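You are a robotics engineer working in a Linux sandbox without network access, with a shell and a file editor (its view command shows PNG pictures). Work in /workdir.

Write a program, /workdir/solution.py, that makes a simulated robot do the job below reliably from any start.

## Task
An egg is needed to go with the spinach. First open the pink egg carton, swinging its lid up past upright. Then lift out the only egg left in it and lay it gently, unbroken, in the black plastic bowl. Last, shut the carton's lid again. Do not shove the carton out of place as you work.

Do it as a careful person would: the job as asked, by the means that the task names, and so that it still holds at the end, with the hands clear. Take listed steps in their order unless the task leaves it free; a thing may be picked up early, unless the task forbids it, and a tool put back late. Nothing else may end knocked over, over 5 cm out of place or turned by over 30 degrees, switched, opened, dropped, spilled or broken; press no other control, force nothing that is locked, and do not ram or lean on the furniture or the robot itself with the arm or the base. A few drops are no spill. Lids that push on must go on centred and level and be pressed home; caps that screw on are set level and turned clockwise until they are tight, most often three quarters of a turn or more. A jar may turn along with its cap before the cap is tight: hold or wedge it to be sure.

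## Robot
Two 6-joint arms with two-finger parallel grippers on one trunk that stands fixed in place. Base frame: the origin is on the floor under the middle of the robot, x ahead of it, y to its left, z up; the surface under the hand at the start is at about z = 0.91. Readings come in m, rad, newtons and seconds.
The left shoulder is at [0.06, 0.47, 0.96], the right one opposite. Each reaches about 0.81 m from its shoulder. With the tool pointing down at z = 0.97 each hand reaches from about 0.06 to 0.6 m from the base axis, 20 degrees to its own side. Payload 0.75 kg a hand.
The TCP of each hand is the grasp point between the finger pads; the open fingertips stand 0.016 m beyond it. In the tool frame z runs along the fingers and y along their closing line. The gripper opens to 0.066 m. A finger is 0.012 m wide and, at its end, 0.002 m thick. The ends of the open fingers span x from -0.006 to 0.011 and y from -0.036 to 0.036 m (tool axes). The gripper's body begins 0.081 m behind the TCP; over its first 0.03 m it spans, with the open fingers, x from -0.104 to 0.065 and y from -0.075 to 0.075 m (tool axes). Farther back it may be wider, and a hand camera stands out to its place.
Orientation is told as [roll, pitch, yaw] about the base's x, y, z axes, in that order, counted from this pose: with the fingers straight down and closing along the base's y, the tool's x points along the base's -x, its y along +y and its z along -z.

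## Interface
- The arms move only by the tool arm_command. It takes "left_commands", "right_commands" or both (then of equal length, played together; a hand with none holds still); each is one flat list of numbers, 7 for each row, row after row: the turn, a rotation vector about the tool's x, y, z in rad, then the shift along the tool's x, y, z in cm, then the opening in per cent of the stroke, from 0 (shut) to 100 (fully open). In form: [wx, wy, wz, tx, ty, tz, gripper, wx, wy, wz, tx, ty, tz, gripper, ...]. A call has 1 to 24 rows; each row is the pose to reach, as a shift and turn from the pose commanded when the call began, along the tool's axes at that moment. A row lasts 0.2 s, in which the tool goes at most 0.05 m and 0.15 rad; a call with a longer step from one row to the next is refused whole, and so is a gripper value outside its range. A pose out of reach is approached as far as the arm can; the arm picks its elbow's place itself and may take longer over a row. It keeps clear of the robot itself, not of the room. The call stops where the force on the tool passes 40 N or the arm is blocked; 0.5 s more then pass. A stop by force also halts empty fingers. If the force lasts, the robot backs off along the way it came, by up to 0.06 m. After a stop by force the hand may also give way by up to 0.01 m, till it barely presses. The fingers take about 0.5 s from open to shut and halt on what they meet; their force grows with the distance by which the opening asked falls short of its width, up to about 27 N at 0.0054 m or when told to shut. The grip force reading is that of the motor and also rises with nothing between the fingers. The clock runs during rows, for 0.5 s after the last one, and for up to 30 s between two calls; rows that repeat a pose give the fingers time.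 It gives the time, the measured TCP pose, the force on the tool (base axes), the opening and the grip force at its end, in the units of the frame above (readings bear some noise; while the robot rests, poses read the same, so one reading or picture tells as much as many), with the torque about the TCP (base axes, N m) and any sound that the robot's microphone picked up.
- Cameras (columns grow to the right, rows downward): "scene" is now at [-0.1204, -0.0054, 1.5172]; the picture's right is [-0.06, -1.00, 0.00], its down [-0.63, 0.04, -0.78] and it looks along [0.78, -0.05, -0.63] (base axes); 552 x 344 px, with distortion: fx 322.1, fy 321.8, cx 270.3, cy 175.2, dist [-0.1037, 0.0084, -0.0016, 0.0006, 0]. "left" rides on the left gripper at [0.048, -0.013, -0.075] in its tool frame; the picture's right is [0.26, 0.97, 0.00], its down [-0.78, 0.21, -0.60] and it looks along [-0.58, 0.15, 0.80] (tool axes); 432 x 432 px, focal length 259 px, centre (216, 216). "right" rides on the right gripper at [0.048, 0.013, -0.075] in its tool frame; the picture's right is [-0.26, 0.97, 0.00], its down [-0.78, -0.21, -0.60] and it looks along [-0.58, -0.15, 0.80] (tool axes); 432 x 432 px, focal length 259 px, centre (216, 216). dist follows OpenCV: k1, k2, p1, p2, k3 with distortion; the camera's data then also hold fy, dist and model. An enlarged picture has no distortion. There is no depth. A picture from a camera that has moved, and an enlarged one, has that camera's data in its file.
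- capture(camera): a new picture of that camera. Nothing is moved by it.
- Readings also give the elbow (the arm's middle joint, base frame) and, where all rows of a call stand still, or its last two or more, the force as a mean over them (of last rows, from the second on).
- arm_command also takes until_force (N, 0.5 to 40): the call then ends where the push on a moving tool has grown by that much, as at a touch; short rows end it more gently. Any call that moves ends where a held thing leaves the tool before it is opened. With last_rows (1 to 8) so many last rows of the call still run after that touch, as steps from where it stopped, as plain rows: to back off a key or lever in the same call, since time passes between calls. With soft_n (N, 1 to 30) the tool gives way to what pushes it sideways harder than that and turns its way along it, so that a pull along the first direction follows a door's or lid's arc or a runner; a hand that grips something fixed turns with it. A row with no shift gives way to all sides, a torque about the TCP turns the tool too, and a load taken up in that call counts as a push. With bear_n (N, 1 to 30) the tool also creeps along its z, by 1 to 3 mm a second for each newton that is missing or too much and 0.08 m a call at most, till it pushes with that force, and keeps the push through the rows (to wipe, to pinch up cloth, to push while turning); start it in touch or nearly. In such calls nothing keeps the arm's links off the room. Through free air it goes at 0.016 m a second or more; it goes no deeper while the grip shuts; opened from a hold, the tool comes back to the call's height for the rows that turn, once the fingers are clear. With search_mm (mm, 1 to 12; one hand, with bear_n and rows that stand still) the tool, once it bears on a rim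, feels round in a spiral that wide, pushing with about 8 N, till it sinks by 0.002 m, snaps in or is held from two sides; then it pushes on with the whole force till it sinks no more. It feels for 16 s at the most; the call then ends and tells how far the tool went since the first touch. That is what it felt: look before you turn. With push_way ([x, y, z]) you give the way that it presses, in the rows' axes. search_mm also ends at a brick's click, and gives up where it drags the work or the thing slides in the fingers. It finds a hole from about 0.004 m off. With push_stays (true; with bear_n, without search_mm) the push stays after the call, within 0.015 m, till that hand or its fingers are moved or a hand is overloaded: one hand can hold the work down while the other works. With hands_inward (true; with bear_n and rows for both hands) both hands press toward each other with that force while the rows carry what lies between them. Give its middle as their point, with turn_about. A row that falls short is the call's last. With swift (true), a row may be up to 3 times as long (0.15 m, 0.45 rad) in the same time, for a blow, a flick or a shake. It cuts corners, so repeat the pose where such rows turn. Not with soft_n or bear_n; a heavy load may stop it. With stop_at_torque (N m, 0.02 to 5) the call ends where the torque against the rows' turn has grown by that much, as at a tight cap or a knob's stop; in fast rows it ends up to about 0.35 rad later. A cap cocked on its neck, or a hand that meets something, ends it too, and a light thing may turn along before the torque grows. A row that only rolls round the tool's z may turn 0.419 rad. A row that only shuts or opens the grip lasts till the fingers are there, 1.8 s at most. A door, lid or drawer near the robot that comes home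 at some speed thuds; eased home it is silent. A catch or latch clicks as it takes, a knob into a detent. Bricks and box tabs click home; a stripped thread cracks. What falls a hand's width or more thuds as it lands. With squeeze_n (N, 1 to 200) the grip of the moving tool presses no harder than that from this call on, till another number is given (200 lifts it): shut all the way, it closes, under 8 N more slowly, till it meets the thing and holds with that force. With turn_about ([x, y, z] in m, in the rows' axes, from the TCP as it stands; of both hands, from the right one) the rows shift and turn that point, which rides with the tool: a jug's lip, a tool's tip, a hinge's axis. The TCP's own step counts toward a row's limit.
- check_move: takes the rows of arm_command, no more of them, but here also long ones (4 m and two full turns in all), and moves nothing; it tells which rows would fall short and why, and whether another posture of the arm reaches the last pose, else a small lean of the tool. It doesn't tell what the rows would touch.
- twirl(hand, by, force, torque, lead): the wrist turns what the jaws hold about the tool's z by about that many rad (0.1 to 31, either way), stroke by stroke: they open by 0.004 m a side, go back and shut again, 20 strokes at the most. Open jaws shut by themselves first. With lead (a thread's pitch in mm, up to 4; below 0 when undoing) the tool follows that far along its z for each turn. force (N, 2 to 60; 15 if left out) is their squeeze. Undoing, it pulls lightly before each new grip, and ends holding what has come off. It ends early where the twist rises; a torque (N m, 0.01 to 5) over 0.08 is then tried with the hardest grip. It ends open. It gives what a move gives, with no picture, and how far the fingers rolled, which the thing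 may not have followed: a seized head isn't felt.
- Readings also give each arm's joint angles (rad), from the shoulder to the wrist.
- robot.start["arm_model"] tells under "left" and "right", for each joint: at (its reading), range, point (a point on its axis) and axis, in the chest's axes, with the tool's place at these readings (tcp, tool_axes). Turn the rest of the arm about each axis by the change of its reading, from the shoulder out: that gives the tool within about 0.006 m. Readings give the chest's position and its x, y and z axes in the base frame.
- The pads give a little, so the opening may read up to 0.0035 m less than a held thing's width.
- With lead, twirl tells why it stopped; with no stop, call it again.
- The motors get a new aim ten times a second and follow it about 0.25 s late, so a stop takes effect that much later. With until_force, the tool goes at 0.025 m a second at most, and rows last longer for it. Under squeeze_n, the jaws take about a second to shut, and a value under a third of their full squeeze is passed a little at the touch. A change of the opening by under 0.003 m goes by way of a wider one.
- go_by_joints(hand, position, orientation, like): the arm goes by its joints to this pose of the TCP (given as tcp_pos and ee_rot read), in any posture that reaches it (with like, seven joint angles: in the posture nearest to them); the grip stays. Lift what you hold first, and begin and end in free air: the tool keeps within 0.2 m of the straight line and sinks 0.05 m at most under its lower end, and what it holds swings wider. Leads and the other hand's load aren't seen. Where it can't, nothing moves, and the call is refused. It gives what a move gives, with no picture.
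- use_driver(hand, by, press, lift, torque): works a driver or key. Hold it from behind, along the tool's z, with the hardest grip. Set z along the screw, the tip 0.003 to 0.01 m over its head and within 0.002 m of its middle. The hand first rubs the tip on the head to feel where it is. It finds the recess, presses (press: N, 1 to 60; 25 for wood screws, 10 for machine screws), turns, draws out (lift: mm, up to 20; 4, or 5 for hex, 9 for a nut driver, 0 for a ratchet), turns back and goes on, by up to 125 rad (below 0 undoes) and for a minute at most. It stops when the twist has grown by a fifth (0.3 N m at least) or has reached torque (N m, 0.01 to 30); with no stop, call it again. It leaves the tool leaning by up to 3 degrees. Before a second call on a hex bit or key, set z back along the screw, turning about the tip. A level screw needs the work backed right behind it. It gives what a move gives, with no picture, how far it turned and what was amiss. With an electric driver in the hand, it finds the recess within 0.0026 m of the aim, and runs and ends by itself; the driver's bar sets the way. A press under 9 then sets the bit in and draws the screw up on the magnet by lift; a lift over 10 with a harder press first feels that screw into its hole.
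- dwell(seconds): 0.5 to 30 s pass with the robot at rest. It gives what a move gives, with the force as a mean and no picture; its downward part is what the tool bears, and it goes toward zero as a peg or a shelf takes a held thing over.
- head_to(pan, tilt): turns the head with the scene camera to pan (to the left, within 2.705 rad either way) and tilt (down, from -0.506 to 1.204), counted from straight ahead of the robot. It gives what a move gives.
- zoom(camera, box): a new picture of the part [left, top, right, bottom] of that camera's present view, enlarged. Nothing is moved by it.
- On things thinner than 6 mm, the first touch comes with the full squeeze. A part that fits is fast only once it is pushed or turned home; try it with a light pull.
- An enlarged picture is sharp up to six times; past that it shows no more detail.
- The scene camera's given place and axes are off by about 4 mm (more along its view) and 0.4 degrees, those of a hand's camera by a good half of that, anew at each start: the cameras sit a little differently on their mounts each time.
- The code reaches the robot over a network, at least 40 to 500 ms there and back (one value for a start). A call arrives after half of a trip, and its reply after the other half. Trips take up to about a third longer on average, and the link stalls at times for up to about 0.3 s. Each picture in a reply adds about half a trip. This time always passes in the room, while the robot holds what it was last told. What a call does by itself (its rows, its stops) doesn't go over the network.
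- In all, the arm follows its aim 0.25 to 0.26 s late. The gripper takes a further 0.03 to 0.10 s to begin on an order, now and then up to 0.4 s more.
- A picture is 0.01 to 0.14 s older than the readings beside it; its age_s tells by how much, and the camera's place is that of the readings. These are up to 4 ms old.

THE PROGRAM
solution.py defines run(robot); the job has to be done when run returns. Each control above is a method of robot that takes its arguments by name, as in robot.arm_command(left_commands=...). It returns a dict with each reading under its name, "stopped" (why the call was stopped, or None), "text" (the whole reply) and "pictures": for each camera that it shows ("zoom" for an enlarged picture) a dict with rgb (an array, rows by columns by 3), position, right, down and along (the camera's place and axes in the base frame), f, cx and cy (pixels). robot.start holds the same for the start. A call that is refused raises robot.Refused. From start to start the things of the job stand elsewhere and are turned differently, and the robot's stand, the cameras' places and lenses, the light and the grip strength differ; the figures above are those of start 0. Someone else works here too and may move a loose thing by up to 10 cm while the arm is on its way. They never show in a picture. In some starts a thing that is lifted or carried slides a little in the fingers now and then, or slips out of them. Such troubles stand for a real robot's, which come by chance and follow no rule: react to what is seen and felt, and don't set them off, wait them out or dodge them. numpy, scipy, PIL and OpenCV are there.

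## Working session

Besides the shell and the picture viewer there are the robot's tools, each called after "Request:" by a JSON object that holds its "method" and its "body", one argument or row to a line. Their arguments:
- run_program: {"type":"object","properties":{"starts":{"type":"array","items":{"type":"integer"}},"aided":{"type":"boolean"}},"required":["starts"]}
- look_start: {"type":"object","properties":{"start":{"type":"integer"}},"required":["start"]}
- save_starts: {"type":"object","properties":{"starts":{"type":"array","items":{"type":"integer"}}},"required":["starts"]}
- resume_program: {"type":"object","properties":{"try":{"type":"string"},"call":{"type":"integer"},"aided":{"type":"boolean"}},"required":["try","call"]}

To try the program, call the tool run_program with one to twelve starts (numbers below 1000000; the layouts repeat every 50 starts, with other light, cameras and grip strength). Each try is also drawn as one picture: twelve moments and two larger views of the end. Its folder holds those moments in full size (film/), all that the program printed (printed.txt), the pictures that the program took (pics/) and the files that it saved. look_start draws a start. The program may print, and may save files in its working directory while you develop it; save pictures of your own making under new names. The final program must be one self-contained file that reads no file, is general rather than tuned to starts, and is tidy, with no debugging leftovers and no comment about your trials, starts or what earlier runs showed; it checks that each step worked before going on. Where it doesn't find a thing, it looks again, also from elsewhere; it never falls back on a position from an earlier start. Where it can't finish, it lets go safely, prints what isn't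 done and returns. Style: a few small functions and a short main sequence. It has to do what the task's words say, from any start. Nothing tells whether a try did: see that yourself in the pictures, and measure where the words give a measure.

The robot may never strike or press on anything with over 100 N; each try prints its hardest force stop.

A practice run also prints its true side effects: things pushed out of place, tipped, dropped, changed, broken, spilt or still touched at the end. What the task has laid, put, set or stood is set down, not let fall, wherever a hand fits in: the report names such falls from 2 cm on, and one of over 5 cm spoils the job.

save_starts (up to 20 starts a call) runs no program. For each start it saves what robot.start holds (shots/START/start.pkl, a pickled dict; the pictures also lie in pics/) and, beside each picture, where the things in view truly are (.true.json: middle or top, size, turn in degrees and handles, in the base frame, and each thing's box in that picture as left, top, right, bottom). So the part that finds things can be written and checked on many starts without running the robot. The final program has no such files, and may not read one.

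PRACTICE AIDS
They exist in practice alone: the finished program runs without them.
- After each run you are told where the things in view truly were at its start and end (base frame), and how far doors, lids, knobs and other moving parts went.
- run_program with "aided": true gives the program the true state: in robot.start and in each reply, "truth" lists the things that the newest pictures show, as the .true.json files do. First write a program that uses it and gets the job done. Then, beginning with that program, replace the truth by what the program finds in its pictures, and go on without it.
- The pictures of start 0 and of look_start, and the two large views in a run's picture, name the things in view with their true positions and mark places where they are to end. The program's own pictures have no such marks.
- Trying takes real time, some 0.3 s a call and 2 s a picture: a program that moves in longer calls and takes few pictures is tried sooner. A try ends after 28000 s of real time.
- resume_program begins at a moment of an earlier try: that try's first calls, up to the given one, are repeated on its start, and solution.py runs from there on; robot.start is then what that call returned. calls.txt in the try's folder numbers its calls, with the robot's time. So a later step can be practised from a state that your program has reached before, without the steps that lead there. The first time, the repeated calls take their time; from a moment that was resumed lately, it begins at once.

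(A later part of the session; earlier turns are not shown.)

```bash
cd /workdir && ls && cat build.sh && wc -l src/* && cat src/a_geo.py src/b_arm.py
```

```text
build.sh
dev
pics
runs
shots
solution.py
src
start0
#!/bin/bash
cd /workdir
cat src/a_geo.py src/b_arm.py src/c_vis.py src/d_model.py src/e_hand.py src/f_scene.py src/g_job.py > /tmp/all.py
if [ "$1" = final ]; then grep -v '#D$' /tmp/all.py > solution.py; else cat /tmp/all.py dev/devhooks.py $1 > solution.py; fi
python3 -m pyflakes solution.py 2>/dev/null; python3 -c "import solution"; wc -l solution.py
   70 src/a_geo.py
  168 src/b_arm.py
  181 src/c_vis.py
   62 src/d_model.py
   70 src/e_hand.py
  162 src/f_scene.py
  325 src/g_job.py
 1038 total
"""Open the egg carton, lay its egg in the black bowl and shut the carton again.

The arms read their poses some degrees wrong, so every close move is aimed by fitting a
model of the thing to the hand camera's picture; each fit also teaches the arm its error.
"""
import itertools

import cv2
import numpy as np
from scipy.ndimage import gaussian_filter, map_coordinates
from scipy.spatial.transform import Rotation

TABLE = 0.91
UP = np.array([0.0, 0.0, 1.0])
deg = np.radians
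norm = np.linalg.norm


class Trouble(Exception):
    """A step that could not be done."""


# ---------------------------------------------------------------- poses

def spin(vector):
    return Rotation.from_rotvec(vector).as_matrix()


def pose(position=(0, 0, 0), axes=np.eye(3)):
    T = np.eye(4)
    T[:3, :3], T[:3, 3] = axes, position
    return T


def place(T, points):
    return np.asarray(points) @ T[:3, :3].T + T[:3, 3]


def nudged(T, twist):
    """T turned about its own origin by twist[:3] and shifted by twist[3:] (base axes)."""
    return pose(T[:3, 3] + twist[3:6], spin(twist[:3]) @ T[:3, :3])


def shifted(T, shift):
    return pose(T[:3, 3] + shift, T[:3, :3])


def twist_to(A, B):
    return np.r_[Rotation.from_matrix(B[:3, :3] @ A[:3, :3].T).as_rotvec(), B[:3, 3] - A[:3, 3]]


def tool_axes(heading, tilt, roll=0.0):
    """Fingers tilted from straight down towards a heading, then rolled about themselves."""
    return spin(heading * UP) @ spin([0, -tilt, 0]) @ np.diag([-1.0, 1.0, -1.0]) @ spin(roll * UP)


def grid(*spans, steps=13):
    """Evenly spaced offsets of up to each span either way."""
    return np.array(list(itertools.product(*[np.linspace(-span, span, steps if span else 1) for span in spans])))


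def box(low, high):
    return np.array(list(itertools.product(*zip(low, high))))


def tool_at(point, axes, offset):
    """The tool pose that brings the point `offset` of the tool to `point`."""
    return pose(point - axes @ offset, axes)


# ---------------------------------------------------------------- arms

JOINTS = [0, 1, 3, 4, 5, 6]
STICTION = np.array([0.002, 0.013, 0.012, 0.005, 0.006, 0.004])   # rad that a joint trails its aim
ZERO_ERROR = deg([1.0, 1.5, 1.5, 3.0, 3.0, 2.0])                  # spread of a joint's zero
FLEX_ERROR = deg([0.2, 0.3, 0.4, 0.6, 0.6, 0.5])                  # ... and of its change with posture
AGEING = np.diag([0.002] * 3 + [0.0006] * 3) ** 2                 # doubt that each newer sighting adds
PARKED = np.array([0.0, -0.35, 1.55, 0.0, 1.9, 0.0])
STROKE = 0.066

# A finger's corners in tool axes, y counted outward from the jaws' gap.
FINGER = np.array([[8.2, 0, 16.6], [-1.8, 0, 16.7], [1.7, 2, -1.2], [-27, 6.9, -55], [19, 7.1, -42],
                   [11, 6.8, -48], [-17.8, 7, -58], [9.1, 3.7, 12], [16.7, 19.3, -25],
                   [25, 32, -58], [-29, 32, -58]]) / 1000
FINGER_EDGES = np.array([[0, 1], [1, 3], [0, 4], [2, 5], [2, 6], [7, 8]])


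def fingers(gap):
    return [(FINGER + [0, gap / 2, 0]) * [1, side, 1] for side in (-1, 1)]


class Arm:
    """One arm, moved by true tool poses: it allows for joint friction and its learnt error."""

    def __init__(self, robot, side):
        self.robot, self.side = robot, side
        model = robot.start["arm_model"][side]
        chest = np.array(robot.start["chest position"])
        self.zero, self.limits, self.axes, self.pivots = (
            np.array(model[key], float)[JOINTS] for key in ("at", "range", "axis", "point"))
        self.pivots += chest
        self.axes /= norm(self.axes, axis=1)[:, None]
        self.rest = pose(model["tcp"] + chest, Rotation.from_matrix(np.transpose(model["tool_axes"])).as_matrix())
        self.shoulder = self.pivots[1]
        self.sign = np.sign(self.shoulder[1])
        self.sightings, self.weights = [], []
        self.mount = None
        self.opening = 100.0
        self.take(robot.start)
        self.aim = self.q.copy()

    def take(self, reply):
        self.q = np.array(reply[self.side + "_joint angles"])[JOINTS]
        self.gap = reply[self.side + "_finger_gap"]
        self.reply = reply

    def chain(self, q):
        """The tool pose as the motors read it, its Jacobian, and the joints' places."""
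        R, t, axes, pivots = np.eye(3), np.zeros(3), [], []
        for turn, axis, pivot in zip(spin(self.axes * (q - self.zero)[:, None]), self.axes, self.pivots):
            axes.append(R @ axis)
            pivots.append(R @ pivot + t)
            R, t = R @ turn, t + R @ (pivot - turn @ pivot)
        T = pose(t, R) @ self.rest
        return T, np.hstack([axes, np.cross(axes, T[:3, 3] - pivots)]).T, np.array(pivots)

    def solids(self):
        """Roomy convex stand-ins for the links and the hand."""
        joints, cube = self.chain(self.q)[2], box([-0.04] * 3, [0.04] * 3)
        hand = [box([-0.11, -0.085, -0.13], [0.07, 0.085, -0.06]), box([-0.05, -0.05, -0.23], [0.05, 0.05, -0.1])]
        return ([np.vstack([cube + joints[a], cube + joints[b]]) for a, b in ((1, 2), (2, 4))]
                + [place(self.true(), part) for part in hand + fingers(self.gap)])

    @staticmethod
    def kinship(q1, J1, q2, J2):
        """Covariance of the tool's errors in two postures."""
        near = np.exp(-np.sum((q1 - q2) ** 2) / 0.7)
        return J1 * (ZERO_ERROR ** 2 + FLEX_ERROR ** 2 * near) @ J2.T + np.diag([0, 0, 0, 1, 1, 0.2]) * 0.005 ** 2

    def true(self, q=None):
        q = self.q if q is None else q
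        T, J, _ = self.chain(q)
        error = sum((self.kinship(q, J, *seen[:2]) @ w for seen, w in zip(self.sightings, self.weights)), np.zeros(6))
        return nudged(T, error)

    def learn(self, T, covariance):
        """Note that the tool truly is at T now."""
        read, J, _ = self.chain(self.q)
        sightings = self.sightings[-15:] + [(self.q, J, twist_to(read, T), covariance)]
        self.sightings = [(*seen, noise + AGEING) for *seen, noise in sightings]
        K = np.block([[self.kinship(*a[:2], *b[:2]) + (a[3] if a is b else 0) for b in self.sightings]
                      for a in self.sightings])
        self.weights = np.linalg.solve(K, np.concatenate([s[2] for s in self.sightings])).reshape(-1, 6)

    def solve(self, T, q=PARKED):
        """Joint readings, near q, at which the tool truly is at T; None if there are none."""
        scale = np.array([0.2, 0.2, 0.2, 1, 1, 1])
        for _ in range(40):
            miss = twist_to(self.true(q), T) * scale
            if norm(miss) < 1e-4:
                return q
            J = self.chain(q)[1] * scale[:, None]
            step = np.linalg.solve(J.T @ J + (1e-6 + 0.05 * miss @ miss) * np.eye(6), J.T @ miss)
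            q = np.clip(q + step * min(1, 0.5 / norm(step)), *self.limits.T)
        return None

    def ease(self, *targets):
        """How far all these poses keep from full stretch, a straight wrist and the joints' stops; below 0: too near."""
        q, margins = PARKED, []
        for target in targets:
            q = self.solve(target, q)
            if q is None:
                return -1.0
            stretch = norm(self.chain(q)[2][4] - self.shoulder)
            margins += [(0.59 - stretch) * 10, q[4] - 0.25, np.abs(q[:, None] - self.limits).min() - 0.05]
        return min(margins)

    def send(self, aims, opening=None, **options):
        """Play joint aims as rows of arm_command."""
        self.opening = self.opening if opening is None else opening
        for first in range(0, len(aims), 24):
            back, rows = np.linalg.inv(self.chain(self.aim)[0]), []
            for self.aim in aims[first:first + 24]:
                step = twist_to(np.eye(4), back @ self.chain(self.aim)[0])
                rows += [*step[:3], *100 * step[3:], self.opening]
            self.take(self.robot.arm_command(**{self.side + "_commands": [float(x) for x in rows]}, **options))
            if self.reply["stopped"]:
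                self.aim = self.q.copy()
                raise Trouble(f"the {self.side} arm was stopped: {self.reply['stopped']}")

    def follow(self, postures, speed=0.025):
        """Pass through postures at `speed` metres a row, each joint's aim leading it by its friction."""
        aims, q, aim = [], self.q, self.aim
        for goal in postures:
            move = goal - q
            lead = np.clip(aim - q, -1.5 * STICTION, 1.5 * STICTION)
            lacking = np.clip(STICTION - lead * np.sign(move), 0, None)
            new = goal + (aim - q if len(postures) == 1 else lead) + lacking * np.clip(move / 0.004, -1, 1)
            gone = twist_to(self.chain(aim)[0], self.chain(new)[0])
            rows = int(max(norm(gone[3:]) / speed, norm(gone[:3]) / 0.1, np.abs(new - aim).max() / 0.12)) + 1
            aims += list(np.linspace(aim, new, rows + 1)[1:])
            q, aim = goal, new
        self.send(aims + [aim])

    def line(self, targets):
        """Postures along straight lines through tool poses."""
        q, T, postures = self.q, self.true(), []
        for target in targets:
            way = twist_to(T, target)
            n = int(max(norm(way[3:]) / 0.02, norm(way[:3]) / 0.09)) + 1
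            for k in range(1, n + 1):
                q = self.solve(nudged(T, way * k / n), q)
                if q is None:
                    raise Trouble(f"the {self.side} arm cannot reach {target[:3, 3].round(2)}")
                postures.append(q)
            T = target
        return postures

    def go(self, *targets, speed=0.025, within=None):
        """Move straight through true tool poses; with `within`, creep on until the last is met that closely."""
        for _ in range(7):
            self.follow(self.line(targets), speed)
            targets = targets[-1:]
            if within is None or norm(self.true()[:3, 3] - targets[0][:3, 3]) < within:
                return

    def swing(self, goal):
        """Move through free air to a posture, joint by joint."""
        if goal is None:
            raise Trouble(f"the {self.side} arm cannot get there")
        steps = int(np.abs(goal - self.q).max() / 0.06)
        if steps:
            self.follow(list(np.linspace(self.q, goal, steps + 2)[1:]), speed=0.04)

    def grip(self, opening, rows=3, **options):
        self.send([self.aim] * rows, opening, **options)
```

```bash
cd /workdir && cat src/c_vis.py src/d_model.py src/e_hand.py
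```

```text
# ---------------------------------------------------------------- pictures

FAINT = 0.02        # the least step in a map that counts as an edge


class View:
    """A picture with its camera; `at` is the camera's pose (x right, y down, z along)."""

    def __init__(self, picture):
        self.rgb = picture["rgb"].astype(np.float32)
        self.size = self.rgb.shape[:2]
        self.at = pose(picture["position"], Rotation.from_matrix(
            np.transpose([picture[key] for key in ("right", "down", "along")])).as_matrix())
        self.focal = np.array([picture["f"], picture.get("fy", picture["f"])])
        self.centre = np.array([picture["cx"], picture["cy"]])
        self.dist = np.array(picture.get("dist", np.zeros(5)), float)
        self.hidden = np.zeros(self.size, bool)
        r, g, b = np.moveaxis(self.rgb, 2, 0)
        rose = np.minimum(r, b) - g
        red, bright = gaussian_filter(r - g, 0.7) / (gaussian_filter(r, 0.7) + 25), np.log(gaussian_filter(g, 0.6) + 10)
        self.maps = {
            "pink": gaussian_filter(rose, 0.7) / (gaussian_filter(np.maximum(r, b), 0.7) + 25),
            "rose": gaussian_filter(rose, 0.5) / 200,
            "light": gaussian_filter(self.rgb.mean(2), 0.5) / 500,
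            "white": 0.09 * bright - red,
            "black": -0.04 * bright - red}

    def depth(self, points):
        return (points - self.at[:3, 3]) @ self.at[:3, 2]

    def project(self, points):
        local = (np.atleast_2d(points) - self.at[:3, 3]) @ self.at[:3, :3]
        flat = local[:, :2] / np.maximum(local[:, 2:], 0.005)
        r2 = np.minimum(np.sum(flat ** 2, 1, keepdims=True), 2)
        return flat * (1 + self.dist[0] * r2 + self.dist[1] * r2 ** 2) * self.focal + self.centre

    def on_level(self, pixels, z):
        """Where the rays through pixels meet the level plane at height z."""
        flat = bent = (np.atleast_2d(pixels) - self.centre) / self.focal
        for _ in range(6):
            r2 = np.sum(flat ** 2, 1, keepdims=True)
            flat = bent / (1 + self.dist[0] * r2 + self.dist[1] * r2 ** 2)
        rays = np.c_[flat, np.ones(len(flat))] @ self.at[:3, :3].T
        return self.at[:3, 3] + rays * ((z - self.at[2, 3]) / np.minimum(rays[:, 2:], -1e-3))

    def front_part(self, points):
        """The corners of a convex solid's part in front of the camera, as weightings of its own corners."""
        depth, unit = self.depth(points) - 0.01, np.eye(len(points))
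        i, j = (index.ravel() for index in np.meshgrid(np.flatnonzero(depth > 0), np.flatnonzero(depth <= 0)))
        share = (depth[i] / (depth[i] - depth[j]))[:, None]
        return np.vstack([unit[depth > 0], unit[i] * (1 - share) + unit[j] * share])

    def cover(self, solids, grow=0, pad=0):
        """Mask of the convex solids."""
        mask = np.zeros(np.add(self.size, 2 * pad), np.uint8)
        for points in solids:
            if self.depth(points).max() > 0.01:
                corners = np.round((self.project(self.front_part(points) @ points) + pad - 0.5) * 8).astype(np.int32)
                cv2.fillConvexPoly(mask, cv2.convexHull(corners), 1, shift=3)
        return cv2.dilate(mask, disc(grow)) > 0

    def sample(self, image, pixels):
        return map_coordinates(image, [pixels[..., 1] - 0.5, pixels[..., 0] - 0.5], order=1, mode="nearest")

    def shows(self, pixels):
        x, y = np.clip(pixels.astype(int), 0, np.subtract(self.size[::-1], 1)).T
        return (np.minimum(x, y) > 2) & (x < self.size[1] - 3) & (y < self.size[0] - 3) & ~self.hidden[y, x]


def disc(radius):
    return cv2.getStructuringElement(cv2.MORPH_ELLIPSE, (2 * radius + 1,) * 2)


def outline(view, solids, marks):
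    """Points along the solids' joint outline and round the flat marks that face the camera.

    Gives each point as a weighting of the model's corners, its normal in the picture
    (from the bright side to the dark) and the name of the map in which its edge shows.
    """
    covered, count = view.cover(solids).astype(np.uint8), len(corners_of((solids, marks)))
    blends, normals, kinds, first = [np.zeros((0, count))], [np.zeros((0, 2))], [], 0
    for points, kind in [(points, None) for points in solids] + marks:
        loop, before, first = view.front_part(points), first, first + len(points)
        face, ray = np.cross(points[1] - points[0], points[2] - points[1]), view.at[:3, 3] - points[0]
        if len(loop) == 0 or (kind and face @ ray < 0.25 * norm(face) * norm(ray)):
            continue
        loop = loop[cv2.convexHull(view.project(loop @ points).astype(np.float32), returnPoints=False)[:, 0]]
        pixels, depth = view.project(loop @ points), view.depth(loop @ points)
        side = np.roll(pixels, -1, 0) - pixels
        length = norm(side, axis=1) + 1e-9
        run = np.r_[0, np.cumsum(length)]
        along = np.arange(0, run[-1], 2.0 if kind else 4.0)
        k = np.searchsorted(run, along, "right") - 1
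        share = (along - run[k]) / length[k]
        spot, normal = pixels[k] + side[k] * share[:, None], side[k, ::-1] * [1, -1] / length[k, None]
        normal *= np.sign(np.sum(normal * (spot - pixels.mean(0)), 1))[:, None]
        keep = view.shows(spot) & (np.abs(share - 0.5) < 0.35 if kind else view.sample(covered, spot + 2 * normal) == 0)
        k, following, share = k[keep], (k[keep] + 1) % len(loop), share[keep]
        share = (share * depth[k] / (share * depth[k] + (1 - share) * depth[following]))[:, None]
        blends.append(np.pad(loop[k] * (1 - share) + loop[following] * share, ((0, 0), (before, count - first))))
        normals.append(normal[keep] * (-1 if kind else 1))
        kinds += [kind] * len(k)
    return np.vstack(blends), np.vstack(normals), np.array(kinds, object)


def corners_of(model):
    return np.vstack(model[0] + [points for points, _ in model[1]])


def nearest_edges(view, spots, normals, kinds, rim, reach):
    """How far along its normal each spot's edge lies, and how strong that is."""
    steps = np.arange(-reach - 1, reach + 1.01, 0.5)
    probes = spots[:, None] + steps[:, None] * normals[:, None]
    values = np.zeros(probes.shape[:2])
    for kind in set(kinds):
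        values[kinds == kind] = view.sample(view.maps[kind or rim], probes[kinds == kind])
    drop, steps = values[:, :-4] - values[:, 4:], steps[2:-2]
    peak = np.argmax(drop * (1 - 0.3 * (steps / reach) ** 2), 1)
    strength = drop[np.arange(len(drop)), peak]
    weight = np.clip(drop - 0.6 * strength[:, None], 0, None) * (np.abs(steps - steps[peak, None]) <= 2)
    return weight @ steps / (weight.sum(1) + 1e-9), strength


def fit(view, model, expected, spread, rims, reaches, start=None):
    """Fit model(x) -> (solids, marks) to the picture's edges; x is held to `expected` by its spread.

    Gives x, its covariance, and the share of the outline that lies on an edge.
    """
    x, prior = np.array(expected if start is None else start, float), np.diag(1 / np.square(spread))
    for reach in reaches:
        shape = model(x)
        blend, normals, kinds = outline(view, *shape)
        if len(blend) < 12:
            return x, np.linalg.inv(prior), 0.0
        spots = view.project(blend @ corners_of(shape))
        miss, strength = nearest_edges(view, spots, normals, kinds, rims[reach <= 2], reach)
        J = np.transpose([np.sum((view.project(blend @ corners_of(model(x + d))) - spots) * normals, 1) / 1e-4
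                          for d in 1e-4 * np.eye(len(x))])
        weight = 0.15 * (strength > FAINT) / (1 + (miss / max(0.8, reach / 3)) ** 2)
        information = J.T * weight @ J + prior
        x += np.linalg.solve(information, J.T @ (weight * miss) - prior @ (x - expected))
    return x, np.linalg.inv(information), np.mean((strength > FAINT) & (np.abs(miss) < 1.2))


def edging(view, solids, most):
    """Pixels in a band along the solids' outline, and which of them lie inside."""
    pad = 80
    inside = view.cover(solids, pad=pad)
    width = int(np.clip(np.sqrt(inside.sum()) / 8, 3, 12))
    band = view.cover(solids, grow=width, pad=pad) & (cv2.erode(inside.astype(np.uint8), disc(width)) == 0)
    rows, columns = (index[::band.sum() // most + 1] for index in np.nonzero(band))
    return np.c_[columns, rows] + 0.5 - pad, inside[rows, columns]


def contrast(view, kind, pixels, inside):
    """For each row of pixels, by how much those inside stand out in a map."""
    x, y = np.moveaxis(np.clip(pixels + 1, 0, np.add(view.size[::-1], 1)).astype(int), -1, 0)
    seen, values = np.pad(~view.hidden, 1)[y, x], np.pad(view.maps[kind], 1)[y, x]
    (inner, n), (outer, m) = (((values * seen) @ part, seen @ part) for part in (1.0 * inside, 1.0 - inside))
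    return (inner / (n + 1) - outer / (m + 1)) * np.sqrt(n * m) / len(inside) * 2


def best_shift(view, solids, kind, shifts):
    """Of these shifts over the table, the one at which the solids stand out best, and by how much."""
    pixels, inside = edging(view, solids, 250)
    spots = view.on_level(pixels, np.vstack(solids)[:, 2].mean()) + shifts[:, None]
    scores = contrast(view, kind, view.project(spots.reshape(-1, 3)).reshape(len(shifts), -1, 2), inside)
    return shifts[scores.argmax()], scores.max()


def best_swing(view, solids, kind, limit):
    """The turn about the camera, up to `limit` about each axis, at which the solids stand out best."""
    pixels, inside = edging(view, solids, 700)
    rays, best = np.c_[(pixels - view.centre) / view.focal, np.ones(len(pixels))], np.zeros(3)
    for span in (limit, limit / 5):
        trials = best + grid(span, span, span)
        turned = rays @ spin(trials).transpose(0, 2, 1)
        best = trials[contrast(view, kind, turned[..., :2] / turned[..., 2:] * view.focal + view.centre, inside).argmax()]
    return view.at[:3, :3] @ best


# ---------------------------------------------------------------- the things

def rounded(front, back, half, z, radius=0.011):
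    angles = (np.arange(4)[:, None] + np.linspace(0, 1, 4)).ravel() * np.pi / 2
    x = np.repeat([back - radius, front + radius, front + radius, back - radius], 4)
    y = np.repeat([half - radius, half - radius, radius - half, radius - half], 4)
    return np.c_[x + radius * np.cos(angles), y + radius * np.sin(angles), np.full(16, z)]


def lathe(profile, sides=16):
    """A solid of revolution about z from (radius, height) pairs."""
    angles = np.arange(sides) * 2 * np.pi / sides
    return np.vstack([np.c_[r * np.cos(angles), r * np.sin(angles), np.full(sides, z)] for r, z in profile])


# The carton's frame: x to the back, y along it, z up from the table. The lid's frame lies in the hinge.
HINGE = np.array([0.053, 0.0, 0.040])
LID_DEPTH, HALF_LENGTH, CELL = 0.106, 0.148, 0.048
LID_DRAFT = deg(16)       # the lean of its front wall
CELLS = np.array([[(i - 0.5) * CELL, (j - 2.5) * CELL, 0] for i in range(2) for j in range(6)])
CUP = lathe([(0.0120, 0), (0.0170, 0.005), (0.0213, 0.015), (0.0255, 0.028), (0.0245, 0.036)])
TRAY = [CUP + cell for cell in CELLS] + [
    np.vstack([rounded(-0.053, 0.053, HALF_LENGTH, z, 0.006) for z in (0.036, 0.040)])]
TRAY_FRONT = np.array([[x, y, z] for x, z in ((-0.0407, 0.048), (-0.053, 0.04), (-0.045, 0)) for y in (-0.14, 0.14)])
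LID = [np.vstack([rounded(-LID_DEPTH, 0, HALF_LENGTH, z) for z in (0, 0.003)]),
       np.vstack([rounded(-0.102, -0.004, 0.144, 0.003), rounded(-0.0942, -0.0115, 0.137, 0.0293)])]
LID_MARKS = [(np.array([[-0.0818, -0.0513], [-0.0584, -0.0513], [-0.0584, 0.0563], [-0.0818, 0.0563]]) @ np.eye(2, 3)
              + 0.0293 * UP, "rose")] + [
    (np.array([[-0.0971, y + 0.0087, 0.0072], [-0.0971, y - 0.0087, 0.0072],
               [-0.0956, y - 0.0087, 0.0164], [-0.0956, y + 0.0087, 0.0164]]), "light") for y in (-CELL, CELL)]

BOWL = [lathe([(0.055, 0), (0.073, 0.055)], 32), lathe([(0.0815, 0.052), (0.0800, 0.059)], 32)]
BOWL_FLOOR = 0.003

# The egg stands along z, with its widest girth at the origin.
EGG_RADIUS, EGG_IN_CELL = 0.0212, 0.0317
EGG = lathe([(EGG_RADIUS * np.sin(t) * (1 + 0.13 * np.cos(t)), 0.0035 - 0.028 * np.cos(t))
             for t in np.linspace(0.1, np.pi - 0.1, 13)], 20)


def lid_frame(carton, angle):
    return carton @ pose(HINGE, spin([0, angle, 0]))


def carton_model(carton, angle):
    lid = lid_frame(carton, angle)
    return ([place(carton, part) for part in TRAY] + [place(lid, part) for part in LID],
            [(place(lid, points), kind) for points, kind in LID_MARKS])


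def bowl_model(bowl):
    return [place(bowl, part) for part in BOWL], []


def egg_model(egg):
    return [place(egg, EGG)], []


def leant(egg, about_x, about_y):
    return egg @ pose(axes=spin([about_x, about_y, 0]))


# ---------------------------------------------------------------- the hand's camera

def nominal_mount(arm):
    along, right = np.array([-0.577, 0.153 * arm.sign, 0.802]), np.array([0.256 * arm.sign, 0.967, 0])
    axes = Rotation.from_matrix(np.transpose([right, np.cross(along, right), along])).as_matrix()
    return pose([0.048, -0.013 * arm.sign, -0.075], axes)


def find_mount(arm, views):
    """Where the camera truly sits on the tool, from the open fingers' edges in its pictures."""
    camera = views[0]
    camera.at = nominal_mount(arm)
    ends = np.vstack([finger[FINGER_EDGES] for finger in fingers(STROKE)])
    share = np.linspace(0.08, 0.92, 14)[:, None, None]
    points = (ends[:, 0] * (1 - share) + ends[:, 1] * share).reshape(-1, 3)
    course = camera.project(points + 0.01 * np.tile(ends[:, 1] - ends[:, 0], (len(share), 1))) - camera.project(points)
    normals = course[:, ::-1] * [1, -1] / norm(course, axis=1)[:, None]
    offset = np.zeros(3)
    for span, blur in ((0.007, 2.0), (0.001, 0.8)):
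        spots = camera.project(points - offset)
        J = np.transpose([np.sum((camera.project(points - offset - d) - spots) * normals, 1) / 1e-4
                          for d in 1e-4 * np.eye(3)])
        probes = spots[:, None] + np.arange(-40.5, 40.6, 0.5)[:, None] * normals[:, None]
        tones = np.array([[view.sample(np.sqrt(gaussian_filter(view.rgb[..., c], 0.7) + 8), probes)
                           for c in range(3)] for view in views])
        edge = gaussian_filter(np.minimum(norm(tones[..., 2:] - tones[..., :-2], axis=1), 2 / blur).mean(0), (0, blur))
        trials = grid(span, span, span, steps=23)
        where = np.clip(np.round((trials @ J.T + 40) * 2).astype(int), 0, 160)
        offset = offset + trials[edge[np.arange(len(points)), where].mean(1).argmax()]
    return shifted(nominal_mount(arm), offset)


def hand_view(arm):
    """A picture from the hand at rest, its camera placed by the arm's true pose and its fingers hidden."""
    arm.take(arm.robot.dwell(seconds=0.5))
    view = View(arm.robot.capture(camera=arm.side)["pictures"][arm.side])
    if arm.mount is None:
        arm.mount = find_mount(arm, [view, View(arm.robot.start["pictures"][arm.side])])
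    view.at = arm.true() @ arm.mount
    view.hidden = view.cover([place(arm.true(), finger) for finger in fingers(arm.gap)], grow=6)
    return view


def sight(arm, name, model, rims, start=(), spread=(), in_front=(), wide=False):
    """Fit a thing of known place in the hand's picture, and so learn where the hand truly is.

    model(move, *extra) gives the thing's shape, moved by a pose; its fitted extras are returned.
    """
    view, tool = hand_view(arm), arm.true()
    view.hidden |= view.cover(in_front, grow=8)

    def shape(x):
        return model(tool @ np.linalg.inv(nudged(tool, x)), *x[6:])

    def fit_from(nearer):
        x = np.r_[0, 0, 0, nearer * tool[:3, 2], start]
        swing = best_swing(view, shape(x)[0], rims[0], deg(12 if wide else 4))
        x[:6] -= np.r_[swing, np.cross(swing, tool[:3, 3] - view.at[:3, 3])]
        return fit(view, shape, np.r_[np.zeros(6), start], np.r_[[0.05] * 3, [0.012] * 3, spread], rims,
                   [16, 12, 8, 6, 4, 3, 2, 2, 2], x)

    x, covariance, share = max(map(fit_from, (0, -0.015, 0.015) if wide else (0,)), key=lambda found: round(found[2], 1))
    debug(view, shape(x), f"{name} {arm.side} sh {share:.2f} r {np.round(x[:3] * 57.3, 1)} t {np.round(x[3:6] * 1000, 1)} ex {np.round(x[6:] * 57.3, 1)} sd {np.round(np.sqrt(np.diag(covariance))[3:6] * 1000, 1)}")  #D
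    if share < 0.4 or norm(x[3:6]) > (0.03 if wide else 0.012):
        arm.sightings = []
        raise Trouble(f"the {arm.side} hand does not see the {name} where it was")
    arm.learn(nudged(tool, x), covariance[:6, :6])
    return x[6:]
```

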